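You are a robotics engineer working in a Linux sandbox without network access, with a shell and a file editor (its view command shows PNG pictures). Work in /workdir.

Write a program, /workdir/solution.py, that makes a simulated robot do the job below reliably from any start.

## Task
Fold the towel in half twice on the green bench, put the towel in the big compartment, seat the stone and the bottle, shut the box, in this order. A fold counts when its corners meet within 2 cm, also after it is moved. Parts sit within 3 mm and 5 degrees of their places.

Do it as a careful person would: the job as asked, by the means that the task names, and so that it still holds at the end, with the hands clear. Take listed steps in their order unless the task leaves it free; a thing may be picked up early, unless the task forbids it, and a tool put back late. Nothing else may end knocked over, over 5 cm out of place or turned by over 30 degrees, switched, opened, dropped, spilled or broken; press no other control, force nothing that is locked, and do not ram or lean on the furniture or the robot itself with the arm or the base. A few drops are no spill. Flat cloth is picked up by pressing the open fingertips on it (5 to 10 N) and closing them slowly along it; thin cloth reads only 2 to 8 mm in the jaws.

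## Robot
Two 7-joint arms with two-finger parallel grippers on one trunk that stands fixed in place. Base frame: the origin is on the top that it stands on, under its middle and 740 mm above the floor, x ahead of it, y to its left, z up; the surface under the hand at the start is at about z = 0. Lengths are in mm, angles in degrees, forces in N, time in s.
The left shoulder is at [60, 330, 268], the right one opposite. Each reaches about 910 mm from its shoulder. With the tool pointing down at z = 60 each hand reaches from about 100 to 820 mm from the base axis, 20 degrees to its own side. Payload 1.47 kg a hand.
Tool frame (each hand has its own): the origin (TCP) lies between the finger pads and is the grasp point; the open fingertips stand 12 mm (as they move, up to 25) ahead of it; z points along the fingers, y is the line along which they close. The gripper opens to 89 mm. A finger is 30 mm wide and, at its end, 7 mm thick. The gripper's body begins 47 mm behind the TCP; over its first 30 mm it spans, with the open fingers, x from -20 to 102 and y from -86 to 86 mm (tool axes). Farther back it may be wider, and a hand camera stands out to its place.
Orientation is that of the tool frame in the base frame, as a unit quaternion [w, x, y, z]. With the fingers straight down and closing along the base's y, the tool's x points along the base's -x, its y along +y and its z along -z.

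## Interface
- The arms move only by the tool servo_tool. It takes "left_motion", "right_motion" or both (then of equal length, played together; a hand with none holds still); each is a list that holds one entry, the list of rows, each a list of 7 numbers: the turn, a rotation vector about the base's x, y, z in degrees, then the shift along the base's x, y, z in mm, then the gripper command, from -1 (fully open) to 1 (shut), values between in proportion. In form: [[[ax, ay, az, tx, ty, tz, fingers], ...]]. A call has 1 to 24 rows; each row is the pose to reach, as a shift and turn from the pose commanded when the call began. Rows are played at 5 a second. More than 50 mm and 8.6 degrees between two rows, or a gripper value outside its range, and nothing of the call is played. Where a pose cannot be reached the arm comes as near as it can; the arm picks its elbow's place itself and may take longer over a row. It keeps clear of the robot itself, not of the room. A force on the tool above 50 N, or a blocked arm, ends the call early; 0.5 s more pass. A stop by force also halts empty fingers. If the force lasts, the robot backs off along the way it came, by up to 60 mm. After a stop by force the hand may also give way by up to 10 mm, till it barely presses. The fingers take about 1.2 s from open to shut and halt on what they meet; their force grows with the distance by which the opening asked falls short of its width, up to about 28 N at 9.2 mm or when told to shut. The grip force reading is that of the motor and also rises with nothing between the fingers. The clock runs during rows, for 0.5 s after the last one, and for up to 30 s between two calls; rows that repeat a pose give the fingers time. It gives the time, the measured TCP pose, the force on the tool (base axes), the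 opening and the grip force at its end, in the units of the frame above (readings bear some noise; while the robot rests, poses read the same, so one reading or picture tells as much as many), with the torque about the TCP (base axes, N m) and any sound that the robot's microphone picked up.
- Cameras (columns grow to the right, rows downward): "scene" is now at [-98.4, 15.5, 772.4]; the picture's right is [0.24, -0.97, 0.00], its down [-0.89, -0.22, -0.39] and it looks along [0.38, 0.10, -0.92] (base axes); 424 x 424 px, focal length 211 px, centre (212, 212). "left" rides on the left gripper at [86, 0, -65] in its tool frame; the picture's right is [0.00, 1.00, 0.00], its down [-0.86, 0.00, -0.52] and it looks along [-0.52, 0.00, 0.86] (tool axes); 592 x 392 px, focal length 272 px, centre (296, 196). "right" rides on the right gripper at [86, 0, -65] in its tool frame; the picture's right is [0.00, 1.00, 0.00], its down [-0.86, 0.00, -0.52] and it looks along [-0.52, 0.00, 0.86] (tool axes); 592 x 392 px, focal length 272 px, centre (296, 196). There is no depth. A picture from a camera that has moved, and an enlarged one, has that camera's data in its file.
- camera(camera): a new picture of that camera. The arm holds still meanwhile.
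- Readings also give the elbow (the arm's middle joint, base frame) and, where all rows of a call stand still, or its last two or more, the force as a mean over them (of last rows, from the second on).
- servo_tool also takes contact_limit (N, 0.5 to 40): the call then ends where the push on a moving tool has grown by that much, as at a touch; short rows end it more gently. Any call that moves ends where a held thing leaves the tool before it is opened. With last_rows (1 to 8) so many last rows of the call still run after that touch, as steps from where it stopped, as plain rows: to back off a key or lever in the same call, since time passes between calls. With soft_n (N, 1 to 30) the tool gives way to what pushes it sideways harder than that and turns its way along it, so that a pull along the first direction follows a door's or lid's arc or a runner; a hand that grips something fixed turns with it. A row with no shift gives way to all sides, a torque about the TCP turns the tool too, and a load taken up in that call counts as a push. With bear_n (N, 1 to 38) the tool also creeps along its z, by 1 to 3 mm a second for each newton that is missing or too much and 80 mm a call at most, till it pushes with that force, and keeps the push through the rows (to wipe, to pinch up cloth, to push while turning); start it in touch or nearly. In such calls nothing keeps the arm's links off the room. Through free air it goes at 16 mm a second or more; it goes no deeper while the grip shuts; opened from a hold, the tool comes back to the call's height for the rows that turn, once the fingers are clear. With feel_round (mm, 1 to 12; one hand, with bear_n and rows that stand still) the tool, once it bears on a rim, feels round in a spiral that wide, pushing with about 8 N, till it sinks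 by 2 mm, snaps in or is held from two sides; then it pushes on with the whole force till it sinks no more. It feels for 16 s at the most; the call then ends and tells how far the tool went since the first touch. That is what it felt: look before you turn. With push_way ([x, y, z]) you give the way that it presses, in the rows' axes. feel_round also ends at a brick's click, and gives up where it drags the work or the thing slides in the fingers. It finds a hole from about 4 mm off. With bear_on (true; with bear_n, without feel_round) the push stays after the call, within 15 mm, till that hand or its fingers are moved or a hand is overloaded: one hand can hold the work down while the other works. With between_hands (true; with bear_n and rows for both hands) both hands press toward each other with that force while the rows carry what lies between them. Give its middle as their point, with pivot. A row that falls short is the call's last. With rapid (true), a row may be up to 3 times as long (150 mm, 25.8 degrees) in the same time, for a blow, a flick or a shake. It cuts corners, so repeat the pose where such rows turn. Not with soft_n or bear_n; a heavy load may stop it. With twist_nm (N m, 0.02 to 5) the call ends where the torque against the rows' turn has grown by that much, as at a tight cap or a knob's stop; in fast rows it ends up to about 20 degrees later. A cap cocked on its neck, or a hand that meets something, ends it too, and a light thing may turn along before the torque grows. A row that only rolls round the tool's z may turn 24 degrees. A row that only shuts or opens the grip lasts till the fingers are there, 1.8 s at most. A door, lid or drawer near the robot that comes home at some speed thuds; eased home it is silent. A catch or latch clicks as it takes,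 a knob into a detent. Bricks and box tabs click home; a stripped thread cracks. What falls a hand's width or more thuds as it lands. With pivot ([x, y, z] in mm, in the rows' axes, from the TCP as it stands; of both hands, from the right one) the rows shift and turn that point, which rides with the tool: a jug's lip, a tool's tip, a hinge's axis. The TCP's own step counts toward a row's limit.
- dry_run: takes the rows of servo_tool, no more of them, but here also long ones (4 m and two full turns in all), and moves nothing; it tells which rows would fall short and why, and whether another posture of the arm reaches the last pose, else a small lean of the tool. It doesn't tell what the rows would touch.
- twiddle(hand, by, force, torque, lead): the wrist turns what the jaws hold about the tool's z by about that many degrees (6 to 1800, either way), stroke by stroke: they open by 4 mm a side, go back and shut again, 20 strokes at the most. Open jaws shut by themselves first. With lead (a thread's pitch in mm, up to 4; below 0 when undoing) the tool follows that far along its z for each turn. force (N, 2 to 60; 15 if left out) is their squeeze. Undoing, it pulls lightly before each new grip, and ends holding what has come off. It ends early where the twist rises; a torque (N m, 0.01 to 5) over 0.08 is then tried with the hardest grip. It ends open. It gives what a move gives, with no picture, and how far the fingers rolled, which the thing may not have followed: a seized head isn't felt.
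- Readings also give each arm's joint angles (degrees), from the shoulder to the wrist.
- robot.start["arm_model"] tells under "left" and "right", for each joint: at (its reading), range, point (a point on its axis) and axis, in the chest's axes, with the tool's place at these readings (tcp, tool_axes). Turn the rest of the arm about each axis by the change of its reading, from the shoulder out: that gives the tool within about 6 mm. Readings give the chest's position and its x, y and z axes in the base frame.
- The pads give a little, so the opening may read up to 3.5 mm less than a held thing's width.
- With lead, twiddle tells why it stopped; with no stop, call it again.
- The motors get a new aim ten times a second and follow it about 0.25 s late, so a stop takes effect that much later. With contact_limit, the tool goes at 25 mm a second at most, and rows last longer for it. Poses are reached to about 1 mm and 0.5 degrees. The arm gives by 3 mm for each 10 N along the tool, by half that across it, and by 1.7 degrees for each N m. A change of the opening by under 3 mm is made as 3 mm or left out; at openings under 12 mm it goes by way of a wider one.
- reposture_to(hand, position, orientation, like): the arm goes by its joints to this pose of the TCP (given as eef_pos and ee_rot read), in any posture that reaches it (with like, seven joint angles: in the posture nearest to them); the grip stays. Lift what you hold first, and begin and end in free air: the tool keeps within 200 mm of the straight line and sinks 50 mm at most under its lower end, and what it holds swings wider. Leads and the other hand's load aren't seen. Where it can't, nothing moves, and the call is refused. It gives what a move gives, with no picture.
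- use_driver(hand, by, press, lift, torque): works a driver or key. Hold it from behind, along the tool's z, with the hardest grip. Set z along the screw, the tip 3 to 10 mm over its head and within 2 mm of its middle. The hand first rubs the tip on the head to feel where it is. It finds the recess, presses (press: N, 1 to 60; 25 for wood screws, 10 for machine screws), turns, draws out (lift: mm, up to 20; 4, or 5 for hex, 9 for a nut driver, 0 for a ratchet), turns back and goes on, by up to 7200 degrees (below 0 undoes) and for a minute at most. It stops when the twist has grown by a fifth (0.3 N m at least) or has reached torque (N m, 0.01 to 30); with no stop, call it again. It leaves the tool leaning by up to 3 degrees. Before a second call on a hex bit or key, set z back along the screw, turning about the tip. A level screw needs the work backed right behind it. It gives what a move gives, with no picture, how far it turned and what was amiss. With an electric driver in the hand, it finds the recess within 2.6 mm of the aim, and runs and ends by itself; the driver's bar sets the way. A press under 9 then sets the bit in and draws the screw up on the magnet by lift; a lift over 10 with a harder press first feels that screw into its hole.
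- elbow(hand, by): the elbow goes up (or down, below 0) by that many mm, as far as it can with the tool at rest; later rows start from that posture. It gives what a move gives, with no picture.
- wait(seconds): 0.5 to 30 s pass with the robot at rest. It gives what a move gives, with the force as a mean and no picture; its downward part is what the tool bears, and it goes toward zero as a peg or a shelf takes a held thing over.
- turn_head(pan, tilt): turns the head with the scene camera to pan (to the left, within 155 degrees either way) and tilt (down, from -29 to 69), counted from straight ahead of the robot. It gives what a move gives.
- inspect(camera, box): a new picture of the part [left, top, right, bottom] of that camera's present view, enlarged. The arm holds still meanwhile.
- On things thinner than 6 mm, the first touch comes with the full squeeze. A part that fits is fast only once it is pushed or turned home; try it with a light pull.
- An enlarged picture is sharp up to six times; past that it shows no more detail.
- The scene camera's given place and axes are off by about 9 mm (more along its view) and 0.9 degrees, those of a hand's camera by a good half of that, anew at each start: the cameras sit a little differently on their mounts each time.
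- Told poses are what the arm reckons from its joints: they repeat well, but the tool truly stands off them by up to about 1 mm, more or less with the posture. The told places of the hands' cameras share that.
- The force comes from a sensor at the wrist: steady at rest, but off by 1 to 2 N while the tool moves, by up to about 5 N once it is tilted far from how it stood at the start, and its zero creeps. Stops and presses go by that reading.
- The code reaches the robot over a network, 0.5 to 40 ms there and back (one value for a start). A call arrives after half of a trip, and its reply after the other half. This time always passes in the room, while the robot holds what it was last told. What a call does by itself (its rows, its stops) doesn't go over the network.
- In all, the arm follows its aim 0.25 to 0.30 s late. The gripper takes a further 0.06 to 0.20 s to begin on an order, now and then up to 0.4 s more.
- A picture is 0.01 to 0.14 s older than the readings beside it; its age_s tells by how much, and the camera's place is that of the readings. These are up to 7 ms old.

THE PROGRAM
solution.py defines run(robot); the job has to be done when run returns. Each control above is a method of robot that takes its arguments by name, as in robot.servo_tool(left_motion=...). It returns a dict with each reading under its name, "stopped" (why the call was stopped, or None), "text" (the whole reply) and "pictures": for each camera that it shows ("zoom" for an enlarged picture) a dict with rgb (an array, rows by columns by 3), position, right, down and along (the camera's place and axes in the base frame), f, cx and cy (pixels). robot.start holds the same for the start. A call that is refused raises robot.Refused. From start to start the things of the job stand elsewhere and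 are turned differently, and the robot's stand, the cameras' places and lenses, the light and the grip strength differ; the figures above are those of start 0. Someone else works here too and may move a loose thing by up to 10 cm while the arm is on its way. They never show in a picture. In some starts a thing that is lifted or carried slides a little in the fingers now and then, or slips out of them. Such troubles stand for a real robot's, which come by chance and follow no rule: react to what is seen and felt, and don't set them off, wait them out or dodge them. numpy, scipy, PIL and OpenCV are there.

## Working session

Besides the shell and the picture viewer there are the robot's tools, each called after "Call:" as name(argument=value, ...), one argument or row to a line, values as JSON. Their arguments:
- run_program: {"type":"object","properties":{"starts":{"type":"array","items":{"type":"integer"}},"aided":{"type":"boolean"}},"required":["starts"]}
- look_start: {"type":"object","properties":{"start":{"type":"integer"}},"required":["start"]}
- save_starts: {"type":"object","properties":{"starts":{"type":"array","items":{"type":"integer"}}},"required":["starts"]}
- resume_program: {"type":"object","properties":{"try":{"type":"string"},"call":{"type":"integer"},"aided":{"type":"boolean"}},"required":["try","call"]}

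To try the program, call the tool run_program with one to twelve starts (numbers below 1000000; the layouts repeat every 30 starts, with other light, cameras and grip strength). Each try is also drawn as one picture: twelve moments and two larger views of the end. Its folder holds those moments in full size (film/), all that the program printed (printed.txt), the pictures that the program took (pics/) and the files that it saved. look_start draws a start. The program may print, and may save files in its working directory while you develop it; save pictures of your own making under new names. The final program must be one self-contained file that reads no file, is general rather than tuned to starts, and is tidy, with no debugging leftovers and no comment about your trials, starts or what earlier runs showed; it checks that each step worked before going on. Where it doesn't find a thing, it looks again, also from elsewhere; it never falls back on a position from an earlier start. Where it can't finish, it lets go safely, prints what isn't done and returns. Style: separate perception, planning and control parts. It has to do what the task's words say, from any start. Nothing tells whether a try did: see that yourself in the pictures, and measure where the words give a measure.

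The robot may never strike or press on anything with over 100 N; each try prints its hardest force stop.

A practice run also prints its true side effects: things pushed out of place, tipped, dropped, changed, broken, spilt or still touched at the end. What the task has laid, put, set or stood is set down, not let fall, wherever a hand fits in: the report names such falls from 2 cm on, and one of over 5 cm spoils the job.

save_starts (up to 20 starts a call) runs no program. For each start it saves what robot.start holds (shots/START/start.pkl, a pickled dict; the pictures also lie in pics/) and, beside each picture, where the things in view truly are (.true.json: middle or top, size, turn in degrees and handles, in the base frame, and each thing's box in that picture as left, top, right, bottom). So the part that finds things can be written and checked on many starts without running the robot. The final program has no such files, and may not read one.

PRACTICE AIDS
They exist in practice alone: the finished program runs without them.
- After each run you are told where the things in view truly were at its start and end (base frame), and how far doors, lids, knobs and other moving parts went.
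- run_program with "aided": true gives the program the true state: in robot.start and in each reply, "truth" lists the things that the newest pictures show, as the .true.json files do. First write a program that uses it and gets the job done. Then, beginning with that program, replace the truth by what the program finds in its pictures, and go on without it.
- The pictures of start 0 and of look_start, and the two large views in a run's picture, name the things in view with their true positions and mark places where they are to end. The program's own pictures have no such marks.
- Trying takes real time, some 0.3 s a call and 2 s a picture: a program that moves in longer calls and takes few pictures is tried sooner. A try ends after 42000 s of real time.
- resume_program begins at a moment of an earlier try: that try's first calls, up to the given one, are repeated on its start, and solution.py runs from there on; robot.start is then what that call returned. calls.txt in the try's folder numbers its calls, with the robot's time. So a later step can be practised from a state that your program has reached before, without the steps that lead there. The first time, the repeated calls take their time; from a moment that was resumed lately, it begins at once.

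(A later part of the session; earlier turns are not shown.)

```bash
cd /workdir && for r in $(grep -l "TOWEL late" runs/0*/printed.txt); do echo $r; cut -c1-150 $r; done
```

```text
runs/050_start19/printed.txt
{'end': 1}
Jaw(hand='left', side=-1, lean=0.0) 64.31414790966447 -1.0
TOWEL start open 0.5 top 19.0 [[2, -5, 2], [-2, 5, 1], [-293, 3, 8], [-294, -3, 1]] dist [10, 11, 291, 292, 295, 296]
TOWEL bit 3.6 open 0.46 top 23.0 [[1, -6, 3], [-2, 6, 3], [-264, 4, 8], [-264, -13, 5]] dist [13, 18, 262, 262, 265, 266]
TOWEL apex open 0.32 top 131.0 [[1, -6, 3], [-2, 6, 3], [-155, 2, 119], [-147, -8, 93]] dist [13, 29, 171, 173, 191, 194]
TOWEL late open 0.27 top 80.0 [[1, -6, 3], [-2, 6, 3], [-57, 3, 64], [-52, -9, 36]] dist [13, 31, 62, 63, 82, 85]
TOWEL landed open 0.26 top 49.0 [[0, -6, 1], [-1, 6, 3], [-18, 4, 16], [-45, -16, 13]] dist [12, 21, 25, 34, 47, 50]
TOWEL open open 0.26 top 48.0 [[-21, -6, 1], [-21, 6, 2], [-34, 5, 9], [-69, -13, 7]] dist [12, 15, 19, 39, 49, 51]
TOWEL end open 0.27 top 47.0 [[-20, -5, 1], [-22, 6, 3], [-16, 2, 20], [-64, -12, 8]] dist [12, 18, 21, 45, 46, 51]
calls 20
runs/051_start19/printed.txt
{'end': -1}
Jaw(hand='left', side=1, lean=0.0) 52.23890927788469 1.0
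TOWEL start open 0.5 top 19.0 [[-295, 5, 2], [-292, -5, 1], [-1, -3, 8], [1, 3, 1]] dist [10, 11, 291, 292, 295, 296]
TOWEL bit 4.0 open 0.46 top 23.0 [[-268, 13, 2], [-283, 17, 1], [-2, -4, 3], [2, 4, 1]] dist [9, 16, 267, 269, 282, 285]
TOWEL apex open 0.3 top 134.0 [[-155, 14, 113], [-170, 18, 114], [-2, -4, 3], [2, 4, 1]] dist [9, 16, 190, 193, 203, 206]
TOWEL late open 0.25 top 80.0 [[-63, 13, 58], [-79, 18, 59], [-2, -4, 2], [2, 4, 1]] dist [9, 16, 85, 87, 98, 100]
TOWEL landed open 0.25 top 35.0 [[-41, 13, 15], [-54, 15, 11], [4, -7, 2], [2, 4, 1]] dist [11, 14, 45, 50, 57, 62]
TOWEL open open 0.25 top 35.0 [[-24, 12, 20], [-36, 5, 29], [2, -9, 1], [0, 3, 1]] dist [12, 17, 32, 39, 46, 49]
TOWEL end open 0.26 top 36.0 [[-11, 11, 21], [26, 5, 11], [2, -9, 1], [0, 3, 1]] dist [12, 24, 28, 30, 31, 39]
calls 21
runs/062_start19/printed.txt
{'inset': 66, 'W': 60, 'inner': 45, 'h': 2, 'F': 8, 'anchor': 0.7, 'land': 45, 'end': -1, 'wipes': [[-95, 66, 0], [-85, 30, -10], [-85, 120, 10]]}
Jaw(hand='left', side=1, lean=0.0) 59.8746643656211 1.0
TOWEL start open 0.5 top 19.0 [[-295, 5, 2], [-292, -5, 1], [-1, -3, 8], [1, 3, 1]] dist [10, 11, 291, 292, 295, 296]
TOWEL bit 3.2 open 0.45 top 29.0 [[-283, 23, 4], [-294, 17, 7], [-6, -3, 5], [-3, 5, 1]] dist [9, 13, 279, 281, 289, 292]
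TOWEL apex open 0.3 top 137.0 [[-172, 21, 114], [-187, 15, 126], [-6, -3, 6], [-3, 5, 1]] dist [10, 19, 200, 205, 218, 223]
TOWEL late open 0.26 top 82.0 [[-89, 23, 60], [-104, 19, 74], [-6, -3, 7], [-3, 5, 1]] dist [10, 20, 102, 106, 121, 125]
TOWEL landed open 0.25 top 35.0 [[-68, 24, 14], [-65, 5, 22], [-8, -5, 10], [-3, 6, 1]] dist [15, 20, 59, 66, 66, 69]
TOWEL open open 0.26 top 40.0 [[-79, 25, 23], [-58, 0, 40], [-14, -5, 6], [-10, 5, 1]] dist [12, 36, 56, 62, 73, 75]
TOWEL end open 0.25 top 42.0 [[-70, 31, 33], [-59, 5, 42], [-14, -5, 6], [-10, 5, 1]] dist [12, 30, 58, 64, 72, 73]
TOWEL wiped open 0.25 top 39.0 [[-4, 23, 14], [9, 11, 22], [-2, 0, 3], [1, 8, 1]] dist [9, 19, 20, 23, 24, 25]
TOWEL wiped open 0.26 top 39.0 [[-2, 21, 8], [13, 9, 6], [3, -3, 1], [3, 10, 1]] dist [11, 13, 14, 17, 19, 26]
TOWEL wiped open 0.26 top 30.0 [[-2, 18, 9], [12, 7, 7], [2, -4, 1], [2, 9, 1]] dist [12, 13, 13, 16, 18, 24]
calls 43
runs/063_start19/printed.txt
{'wipes': [[-92, 2.5]]}
[-335, -7, -322, -128]
(Jaw(hand='right', side=1, lean=0.0), Jaw(hand='left', side=-1, lean=16.0)) -1
TOWEL start open 0.5 top 19.0 [[2, -5, 2], [-2, 5, 1], [-293, 3, 8], [-294, -3, 1]] dist [10, 11, 291, 292, 295, 296]
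TOWEL bit [10.1, 8.3] open 0.44 top 29.0 [[-4, -21, 3], [-6, -10, 4], [-265, 3, 12], [-267, -10, 3]] dist [11, 16, 260, 261, 262, 263]
TOWEL late open 0.26 top 81.0 [[-2, -22, 1], [-3, -10, 2], [-51, 9, 69], [-62, -9, 54]] dist [12, 26, 78, 81, 84, 89]
      ~~~~~~~~~^^^^^^^^^^^^^^^^^^^^^^^^^^^^^^^^^^^^^^^^^^^^^^^^^^^^^^^^^^^^^^^^^^^^^^^^^^^^^^^^^^^^^^^^^^^^^^^^^^^^^^^^^^^^^^^^^^^^^^^^^^^^^^^^^^^^^^^
  File "solution.py", line 1572, in play
    raise Trouble(stopped or "out of reach")
<run_path>.Trouble: out of reach
```

```bash
cd /workdir && cat > /tmp/e2.py <<'EOF'
import sys; sys.path.insert(0,'/workdir/dev')
from ed import *
sub('g_parts.py','.prism.lattice(50)','.prism.lattice(32)')
between('h_control.py','    def play(self, paths','    def move(self, goals','''    def play(self, paths, openings=None, lenient=False, **options):
        """Plays a list of poses for each given hand. Returns whether a touch that was asked for ended it.

        With `lenient` the hands go on when something leaves their fingers or they fall a little short of a pose.
        """
        count = max(len(path) for path in paths.values())
        paths = {hand: list(path) + [path[-1]] * (count - len(path)) for hand, path in paths.items()}
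        grips = {hand: np.broadcast_to((openings or self.opening)[hand], count) for hand in paths}
        first = 0
        while first < count:
            part = slice(first, min(first + self.ROWS_PER_CALL, count))
            motions = {f"{hand}_motion": self._rows(hand, paths[hand][part], grips[hand][part]) for hand in paths}
            try:
                self.reply = self.robot.servo_tool(**motions, **options)
            except self.robot.Refused as refusal:
                raise Trouble(f"a move was refused: {refusal}")
            stopped = self.reply["stopped"] or ""
            hitch = re.search(r"row (\\d+).*left the tool", stopped) if stopped else re.search(r"out of reach.*?row (\\d+)", self.reply["text"])
            first = min(first + max(int(hitch[1]), 1), part.stop) if hitch else part.stop
            for hand in paths:
                self.opening[hand] = float(grips[hand][first - 1])
                lost = stopped or hitch or "bear_n" in options or "soft_n" in options
                self.aim[hand] = self.pose(hand) if lost else paths[hand][first - 1]
            if "as much as was asked" in stopped or "feel_round" in options:
                return True
            near = all(norm(self.pose(hand).point - paths[hand][first - 1].point) < (80 if stopped else 30) for hand in paths)
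            if (stopped or hitch) and not (lenient and hitch and near):
                raise Trouble(stopped or "out of reach")
        return False

''')
between('h_control.py','    def _rows(self','    def play(self','''    def _rows(self, hand, poses, openings):
        """The rows for these poses; a hand that has fallen behind catches up over several of them."""
        aim, last, rows = self.aim[hand], self.aim[hand], []
        for pose, opening in zip(poses, openings):
            shift, swing = pose.point - last.point, turn_vector(pose.axes @ last.axes.T)
            part = 1 / max(1.0, norm(shift) / 49.0, norm(swing) / 8.5)
            last = Pose(last.point + part * shift, turn_matrix(part * swing) @ last.axes)
            rows.append([*turn_vector(last.axes @ aim.axes.T), *(last.point - aim.point), np.clip(1 - 2 * opening / FULL_OPENING, -1, 1)])
        return [np.array(rows).tolist()]

''')
between('h_control.py','    def rise(self','    def rest(self','''    def rise(self, *hands):
        """Takes the hands up from the bench, round whatever part of the robot is over them."""
        for _ in range(3):
            low = {hand: self.arms.aim[hand].at(125.0) for hand in hands if self.arms.aim[hand].point[2] < 115.0}
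            try:
                return low and self.arms.move(low)
            except Trouble:
                for hand in low:
                    self._give_way(hand)

''')
sub('h_control.py','''        margins = np.minimum(posture_gap(hand, postures, self.room, arms.joints(other(hand))), 20 * joint_slack(postures))
''','''        margins = np.minimum(arm_margin(hand, postures, self.room.without("towel").with_open_box(), arms.width(hand)),
                             arms_gap({hand: postures, other(hand): arms.joints(other(hand))}) - 33)
''')
sub('h_control.py','''overview = self.search(["box", "lid", "stone", "bottle"], 5)''','''overview = self.search(["box", "lid"], 5)''')
sub('h_control.py','''        self.bench, self.wall = find_bench(self.eyes.last["scene"])
''','''        self.bench, self.wall = find_bench(self.eyes.last["scene"])
        self.search(["stone", "bottle"], 5)
''')
sub('f_route.py','''        box = self.prisms["box"]
''','''        if "box" not in self.prisms:
            return self
        box = self.prisms["box"]
''')
EOF
python3 /tmp/e2.py; grep -h "out of reach" runs/*/log.txt | grep TEXT | sed 's/[0-9.]\+/N/g' | sort | uniq -c | sort -rn | head; python3 dev/build.py; cd dev; python3 - <<'EOF'
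from seen import *
st,room,th,_=state('093_start3',[n for n,*_ in seen_states('093_start3')][0])
jaw=Jaw('left',-1); fr=np.array([198.,-198,15])
for a,z in ((0,7),(-28,7),(-28,40),(-28,60),(-28,100),(0,100)):
    q=upright_posture('left',jaw.pose(np.r_[placed(fr,a),z,0.])); print(a,z,arms_gap({'left':q,'right':resting_posture('right')}),arm_margin('left',q,room,56.),things_gap(arm_chain('left',q)[2],gripper_points(56.),FEET[2:4]))
fr=np.array([150.,-172,23])
for z in (0,44,75,85,200):
    q=upright_posture('left',jaw.pose(np.r_[fr,z,0.])); print(z,arms_gap({'left':q,'right':resting_posture('right')}),arm_margin('left',q,room,56.),things_gap(arm_chain('left',q)[2],gripper_points(56.),FEET[2:4]))
EOF
sed -n 46,52p ../runs/093_start15/calls.txt
```

```text
     19 [N Ns] TEXT left hand out of reach, approached as far as the arm can: row N (row N: the arm would meet the other arm; short by N mm and N degrees)
      4 [N Ns] TEXT left hand out of reach, approached as far as the arm can: row N (row N: the arm would meet the robot's body; short by N mm and N degrees)
      2 [N Ns] TEXT right hand out of reach, approached as far as the arm can: row N (row N: the arm would meet the robot's body; short by N mm and N degrees)
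      2 [N Ns] TEXT right hand out of reach, approached as far as the arm can: row N (row N: the arm is stretched; short by N mm and N degrees)
0 7 40.26203571194671 53.11030762270815 74.11030762270815
-28 7 17.635517282066232 33.23021487628637 54.23021487628637
-28 40 18.342227520668686 33.23047437952677 54.23047437952677
-28 60 17.20812075997472 33.23061017198195 54.23061017198195
-28 100 11.406009451129208 33.23083653852234 54.23083653852234
0 100 32.42765538025772 53.110809454428406 74.1108094544284
0 37.25445426720711 50.93949550585137 71.93949550585137
44 37.791176112855794 50.9398764585609 71.9398764585609
75 38.47730316806326 50.940088120132714 71.94008812013271
85 35.955378014906046 50.940147259912806 71.9401472599128
200 17.173277898109163 50.94057267584465 71.94057267584465
46 71.6 s inspect
47 94.2 s servo_tool
48 96.2 s reposture_to
49 97.0 s servo_tool
50 97.7 s servo_tool
51 98.5 s servo_tool
52 99.3 s servo_tool
```

```bash
cd /workdir && cat > /tmp/e3.py <<'EOF'
import sys; sys.path.insert(0,'/workdir/dev')
from ed import *
sub('g_strokes.py','''    points = gripper_points(opening)
    return np.min([3 * (joint_slack(joints) - 3), reach_slack(joints), room_gap(hand, joints, room.walls) - 13,
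''','''    points = gripper_points(opening)
    from_shoulder = (norm(arm_spheres(hand, joints) - SHOULDER[other(hand)]) - SPHERE_RADII).min(-1)
    return np.min([3 * (joint_slack(joints) - 3), reach_slack(joints) - 3, room_gap(hand, joints, room.walls) - 13,
''')
sub('g_strokes.py','''                   2 * np.nan_to_num(80 - np.abs(joints[..., 4]))], axis=0)''','''                   np.nan_to_num(from_shoulder - 148), 2 * np.nan_to_num(80 - np.abs(joints[..., 4]))], axis=0)''')
sub('g_strokes.py','''            for key in stroke.way[::-1]:''','''            for key in ((stroke.way[-1][0] - stroke.backing, 45.0), *stroke.way[::-1]):''')
sub('g_strokes.py','''    @property
    def sheet(self):''','''    @property
    def backing(self):
        """How far the jaws go back as they open, so that the finger on the cloth stays in place."""
        return 28.0 if self.kind in ("spread", "halve") else 0.0

    @property
    def sheet(self):''')
sub('g_strokes.py','''            middle[:, 3] = lay[0][:, 3]
''','''            middle[:, 3] = lay[0][:, 3]
            leaving = np.c_[placed(lay[-1], -stroke.backing), lay[-1][:, 3:] + [60.0, 0]]
''')
sub('g_strokes.py','[*carry, via, *lay], self.room)','[*carry, via, *lay, leaving], self.room)')
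EOF
python3 /tmp/e3.py; grep -B6 "robot's body" runs/093_start{5,12}/log.txt | grep COURSE | cut -c1-330; python3 dev/build.py; cd dev; python3 - <<'EOF'
from seen import *
for r,c in (('093_start5',(131,133)),('093_start12',(140,))):
    print(sorted(os.listdir(f'/workdir/runs/{r}'))[:8])
EOF
```

```text
runs/093_start5/log.txt-[114 252s] COURSE Stroke(kind='spread', offsets=(97.5, -47.5), width=295.0, length=325.0) (Jaw(hand='left', side=1, lean=0.0), Jaw(hand='right', side=-1, lean=16.0)) 85.56 [[144.0, 35.0, 101.0], [308.0, 70.0, 102.0]] [ 286. -132.   90.]
runs/093_start12/log.txt-[124 238s] COURSE Stroke(kind='spread', offsets=(97.5, -47.5), width=295.0, length=325.0) (Jaw(hand='left', side=1, lean=16.0), Jaw(hand='right', side=-1, lean=0.0)) 67.19 [[146.0, -153.0, 75.0], [290.0, -186.0, 79.0]] [ 352. -286.   90.]
['calls.txt', 'film', 'film.png', 'log.txt', 'pics', 'printed.txt', 's046.pkl', 's096.pkl']
['calls.txt', 'film', 'film.png', 'log.txt', 'pics', 'printed.txt', 's052.pkl', 's124.pkl']
```

```bash
cd /workdir && wc -l src/*.py && cat src/j_folder.py
```

```text
   250 src/a_head.py
   103 src/b_view.py
   285 src/c_edges.py
   161 src/d_towel.py
   146 src/e_arm.py
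    99 src/f_route.py
   142 src/g_parts.py
   528 src/g_strokes.py
   369 src/h_control.py
   191 src/i_parts.py
   268 src/j_folder.py
  2542 total


class Folder:
    """Handles the towel. `stroke` is the last one that laid it down, at the frame `station`."""

    def __init__(self, place, packer):
        self.place, self.arms, self.eyes, self.packer = place, place.arms, place.eyes, packer
        self.planner = StrokePlanner(place.room, place.things["box"])
        self.stance = self.state = self.stroke = self.station = self.middle = None
        self.failed_bites, self.shifts_made = [], 0

    @property
    def hands(self):
        return [jaw.hand for jaw in self.stance]

    @property
    def joints(self):
        return {hand: self.arms.joints(hand) for hand in self.hands}

    @property
    def span(self):
        return norm(self.state[0, :2] - self.state[-1, :2])

    @property
    def holding(self):
        return [self.arms.opening[hand] < 1 and self.arms.width(hand) > 0.8 for hand in self.hands]

    @property
    def loose(self):
        return {name: thing.prism for name, thing in self.place.things.items() if name in SEATS}

    def _check_grip(self):
        if not all(self.holding):
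            raise Trouble("the towel is not in the fingers")

    def _see(self, hand):
        return Towel([self.eyes.look(hand)], self.place.bench)

    def _play(self, states, openings=None, **options):
        openings = [self.arms.opening[self.hands[0]]] * len(states) if openings is None else openings
        paths = {jaw.hand: [jaw.pose(state[index], max(opening, 3.0)) for state, opening in zip(states, openings)]
                 for index, jaw in enumerate(self.stance)}
        touched = self.arms.play(paths, dict.fromkeys(paths, openings), lenient=True, **options)
        self.state = states[-1].copy()
        return touched

    def _glide(self, states, step, settle=0, **options):
        return self._play([*glide([self.state, *states], step), *[states[-1]] * settle], **options)

    def _at_height(self, height):
        return np.c_[self.state[:, :3], np.full(len(self.state), height), self.state[:, 4]]

    def _choose(self, holds):
        """The best course for one of the holds, with the loose things taken out of its way."""
        place = self.place
        covered = [name for name, prism in self.loose.items() if place.towel.depth_inside(prism.centre) > 0]
        spots = self.failed_bites + [self.loose[name].centre for name in covered] * 3
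        holds = [replace(hold, cost=hold.cost + 25 * sum(norm(bite[:2] - spot) < 35 for bite in hold.bites for spot in spots))
                 for hold in holds]
        for course in self.planner.courses(holds, place.towel, self.loose, self.shifts_made):
            approach = plan_approach(course, place.room.without(*SEATS))
            if approach:
                for name in SEATS:
                    if name not in covered:
                        self._clear(name, course)
                return course, approach
        raise Trouble("the hands do not get at the towel")

    def _clear(self, name, course):
        place = self.place
        berth = BERTH[name] if course.stroke.kind in ("spread", "halve") else BERTH[name] / 4
        for _ in range(6):
            if name not in place.things or course.sweeps(place.towel, place.things[name].prism.lattice(15)).min() > berth:
                return
            with contextlib.suppress(Trouble):
                place.measure(name)
                self.packer.put_aside(name, lambda thing: plan_parking(thing, course, place.towel, place.room))

    def _touch(self, frames, rub):
        """Brings the fingertips down on the cloth. Returns the force and the moment on the first hand just before."""
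        self._glide([rub.state(frames, rub.first, 44.0)], 20.0, settle=3)
        idle = self.arms.load(self.hands[0])
        self._glide([rub.state(frames, rub.first)], 6.0, contact_limit=6.0)
        tips = [self.arms.pose(jaw.hand).point - jaw.pose(state, rub.first).point for jaw, state in zip(self.stance, self.state)]
        if np.max(tips, axis=0)[2] > 14:
            raise Trouble("the fingers met something under the towel")
        return idle

    def _level(self, frames, rub, idle):
        """Tilts a jaw till both of its fingers press. Returns the rub with that tilt."""
        for _ in range(4):
            self._play([rub.state(frames, rub.first, 2.0)] * 4, bear_n=rub.force)
            force, moment = self.arms.load(self.hands[0]) - idle
            moment = moment + np.cross(tip_length(rub.first) * UP, force)
            on_heel = moment[:2] @ left_of(direction(frames[0, 2])) / max(force[2], 2.0) / (rub.first / 2 + 3.5)
            note("level", rub.trim, on_heel, force[2])
            if abs(on_heel) < 0.4:
                break
            rub = replace(rub, trim=rub.trim - np.degrees(0.6 * np.clip(on_heel, -1.2, 1.2) / (rub.first + 7)))
        return rub

    def _rub(self, frames, rub):
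        self._play([rub.state(frames, opening) for opening in rub.openings], rub.openings, bear_n=rub.force)

    def _take_hold(self, course, approach):
        arms, place, rub, frames = self.arms, self.place, BITES[course.stroke.kind], course.carry[0][:, :3]
        place.rest(other(approach[0][0]))
        place.rise(approach[0][0])
        arms.grip({hand: rub.first for hand, _ in approach})
        for hand, joints in approach:
            place.go(hand, joints)
        self.stance, self.state = course.stance, course.carry[0] + [0, 0, 0, 75.0, 0]
        arms.move({jaw.hand: jaw.pose(state, rub.first) for jaw, state in zip(self.stance, self.state)}, step=20.0)
        idle = self._touch(frames, rub)
        if not place.towel.is_seen_by(self.eyes.look(self.hands[0])):
            raise Trouble("the towel is not where it was")
        if course.stroke is not SHIFT:
            self._rub(frames, self._level(frames, rub, idle) if course.stroke.kind in ("flip", "stow") else rub)
            self._play([self.state] * 3)
            note("bitten", [(arms.width(hand), arms.reply[hand + "_gripper_force"]) for hand in self.hands])
            self._check_grip()
            if max(map(arms.width, self.hands)) > 20:
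                raise Trouble("the fingers hold more than cloth")

    def _slide(self, course):
        """Slides the towel over the bench."""
        start = course.carry[0][0, :3]
        self._play([self._at_height(2.0)] * 3, bear_n=6.0)
        self._glide(course.lay, 12.0, settle=1, bear_n=6.0)
        self.middle = moved(np.r_[self.place.towel.prism.centre, 0.0], start, course.station)[:2]
        self.station = self.stroke and moved(self.station, start, course.station)
        self.shifts_made += 1

    def _stretch(self, most):
        """Draws the jaws apart till the edge is taut. Returns their span, or 0 if it stays slack."""
        start, room = self.state, self.planner.room
        spans = np.arange(most, self.span, -12.0)
        span = next((span for span in spans if way_margin(self.stance, self.joints, [start, widened(start, span)], room) > 0), None)
        if span is None or not self._glide([widened(start, span)], 1.8, contact_limit=3.0):
            return 0.0
        tips = [self.arms.pose(hand).outward([0, 0, tip_length(3.0)])[:2] for hand in self.hands]
        self.state = widened(start, norm(tips[0] - tips[1]) - 2.0)
        self.arms.move({jaw.hand: jaw.pose(state) for jaw, state in zip(self.stance, self.state)}, lenient=True)
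        return norm(tips[0] - tips[1])

    def _release(self, opening, drift):
        """Opens the jaws while they go ahead by the part `drift` of the opening, and lifts them off."""
        openings = np.linspace(0, opening, 7)[1:]
        self._play([np.c_[placed(self.state, drift * width), self.state[:, 3:]] for width in openings], openings)
        self._glide([self._at_height(70.0)], 15.0)

    def _spread(self, course):
        """Draws the hanging towel out over the bench, at a station that suits the span that it is held by."""
        widths = sorted(SPANS, key=lambda width: abs(width - self.span)) if self.span and all(self.holding) else ()
        for width, length in itertools.product(widths, (325.0, 240.0)):
            onward = self.planner.onward(spreading(width, course.stroke.side, length), self.stance, [self.state], self.joints,
                                         min(self.span, width + 28), self.loose, dread=12.0)
            if onward:
                course = onward
                self._glide(course.carry[1:], 32.0, settle=2)
                break
        else:
            self._glide([course.carry[-1]], 32.0)
        self._glide([widened(state, self.span) for state in course.lay], 20.0, settle=1)
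        self._check_grip()
        self._release(56.0, -0.5)
        return course.stroke, course.station

    def _halve(self, course):
        """Lays the lower half on the bench and, if its corners lie flat, the held edge on its edge."""
        station, hanging = course.station, self.state
        for _ in range(2):
            self._glide([widened(state, self.span) for state in course.lay[:-1]], 24.0, settle=1)
            self._check_grip()
            left, right = (self._see(hand).corner_near(tips[:2], tips[2], 75.0) for hand, tips in zip(self.hands, HALVE.tips(station)))
            note("resting", [corner and (corner.point, round(corner.merit, 2)) for corner in (left, right)])
            if left and right and norm(right.point - left.point) > TOWEL_SIDE - 22:
                station = np.r_[(left.point + right.point) / 2, station[2] + wrap(heading(left_of(right.point - left.point)) - station[2])]
                tw("aim", station)
                along, height = HALVE.way[-1]
                self._glide([widened(HALVE.state(station, *key), self.span) for key in ((along + 15, height + 28), (along, height))], 14.0, settle=1)
                self._check_grip()
                self._release(60.0, -0.5)
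                return HALVE, station
            self._glide([hanging], 32.0, settle=2)
        return self._spread(course)

    def _flip(self, course):
        """Lays the held end on the other one, so that the crease is where it should be, and wipes it flat."""
        stroke, hand = course.stroke, self.hands[0]
        self._check_grip()
        tips = self._see(hand).square_corner(*stroke.tips(course.station))
        station = placed(np.r_[tips[:2], course.station[2]], -stroke.length)
        note("flip shift", station - course.station); tw("aim", placed(station, stroke.length))
        along, height = stroke.way[-1]
        for _ in range(3):
            self._glide([stroke.state(station, along - 15, height + 28), stroke.state(station, along, height)], 14.0, settle=1)
            self._check_grip()
            excess = -self._see(hand).edge_ahead(placed(station, stroke.length, *stroke.offsets), 40.0) - FLIPPED_LENGTH
            note("LANDED", excess, along)
            if abs(excess) < 2.0:
                break
            along += 2 * np.clip(excess, -10, 10)
        self._release(50.0, 0.0)
        for inside in (110.0, 75.0):
            self.eyes.look(hand); tw("wipe", placed(station, stroke.length))
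            frames = stroke.state(station, stroke.length - inside, 0.0)[:, :3]
            self._glide([WIPE.state(frames, WIPE.first, 70.0)], 30.0)
            self._play([self.state], [WIPE.first])
            self._touch(frames, WIPE)
            self._rub(frames, WIPE)
            self._glide([self._at_height(70.0)], 20.0)
        return stroke, station

    def _stow(self, course):
        self._glide(course.lay, 20.0, settle=1)
        self._check_grip()
        self._release(30.0, 0.0)
        return STOW, course.station

    def _lay(self, course):
        """Lays the hanging towel down. Returns the stroke that was made and the frame at which it was."""
        taut_span = self._stretch(FULL_SPAN + 19) if self.span and all(self.holding) else 0.0
        note("span", taut_span)
        if course.stroke is HALVE and taut_span > FULL_SPAN - 11:
            return self._halve(course)
        return {"flip": self._flip, "stow": self._stow}.get(course.stroke.kind, self._spread)(course)

    def let_go(self):
        """Opens the fingers close over whatever is under them and takes the hands up."""
        arms = self.arms
        if not self.stance:
            return
        for hand in itertools.compress(self.hands, self.holding):
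            if arms.aim[hand].point[2] > 60:
                with contextlib.suppress(Trouble):
                    arms.move({hand: arms.aim[hand].at(50.0)}, step=10.0, lenient=True, contact_limit=6.0)
        hands, self.stance = self.hands, None
        if min(arms.opening[hand] for hand in hands) < 30:
            arms.grip(dict.fromkeys(hands, 56.0), rows=4)
        middle = np.mean([arms.aim[hand].point for hand in hands], axis=0)
        with contextlib.suppress(Trouble):
            arms.move({hand: arms.aim[hand].shifted(max(100 - middle[2], 1.0) * UP) for hand in hands}, step=20.0, lenient=True)
            arms.move({hand: arms.aim[hand].shifted(25 * UP + 20 * unit(arms.aim[hand].point - middle)) for hand in hands}, lenient=True)

    def find_holds(self):
        """Looks at the towel. Returns the holds that take it further: to the next fold if the last one is good."""
        near, self.middle = self.middle, None
        towel = self.place.find_towel(near)
        holds = folded_holds(towel, self.stroke, self.station) if self.stroke and self.stroke.kind in ("halve", "flip") else []
        return holds or unfolding_holds(towel, self.stroke.tips(self.station) if self.stroke else [])

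    def make(self, holds):
        """Makes the stroke of the best of these holds, or slides the towel to where it can be made."""
        course, approach = self._choose(holds)
        note("COURSE", course.stroke, course.stance, course.cost, course.carry[0][:, :3].round().tolist(), course.station)
        self.failed_bites += list(course.carry[0][:, :2])
        try:
            self._take_hold(course, approach)
            if course.stroke is SHIFT:
                self._slide(course)
            else:
                self._glide(course.carry[1:], 32.0, settle=2)
                self.stroke, self.station = self._lay(course)
                self.middle, self.shifts_made = self.stroke.middle(self.station), 0
            self.failed_bites = []
        finally:
            self.let_go()
```

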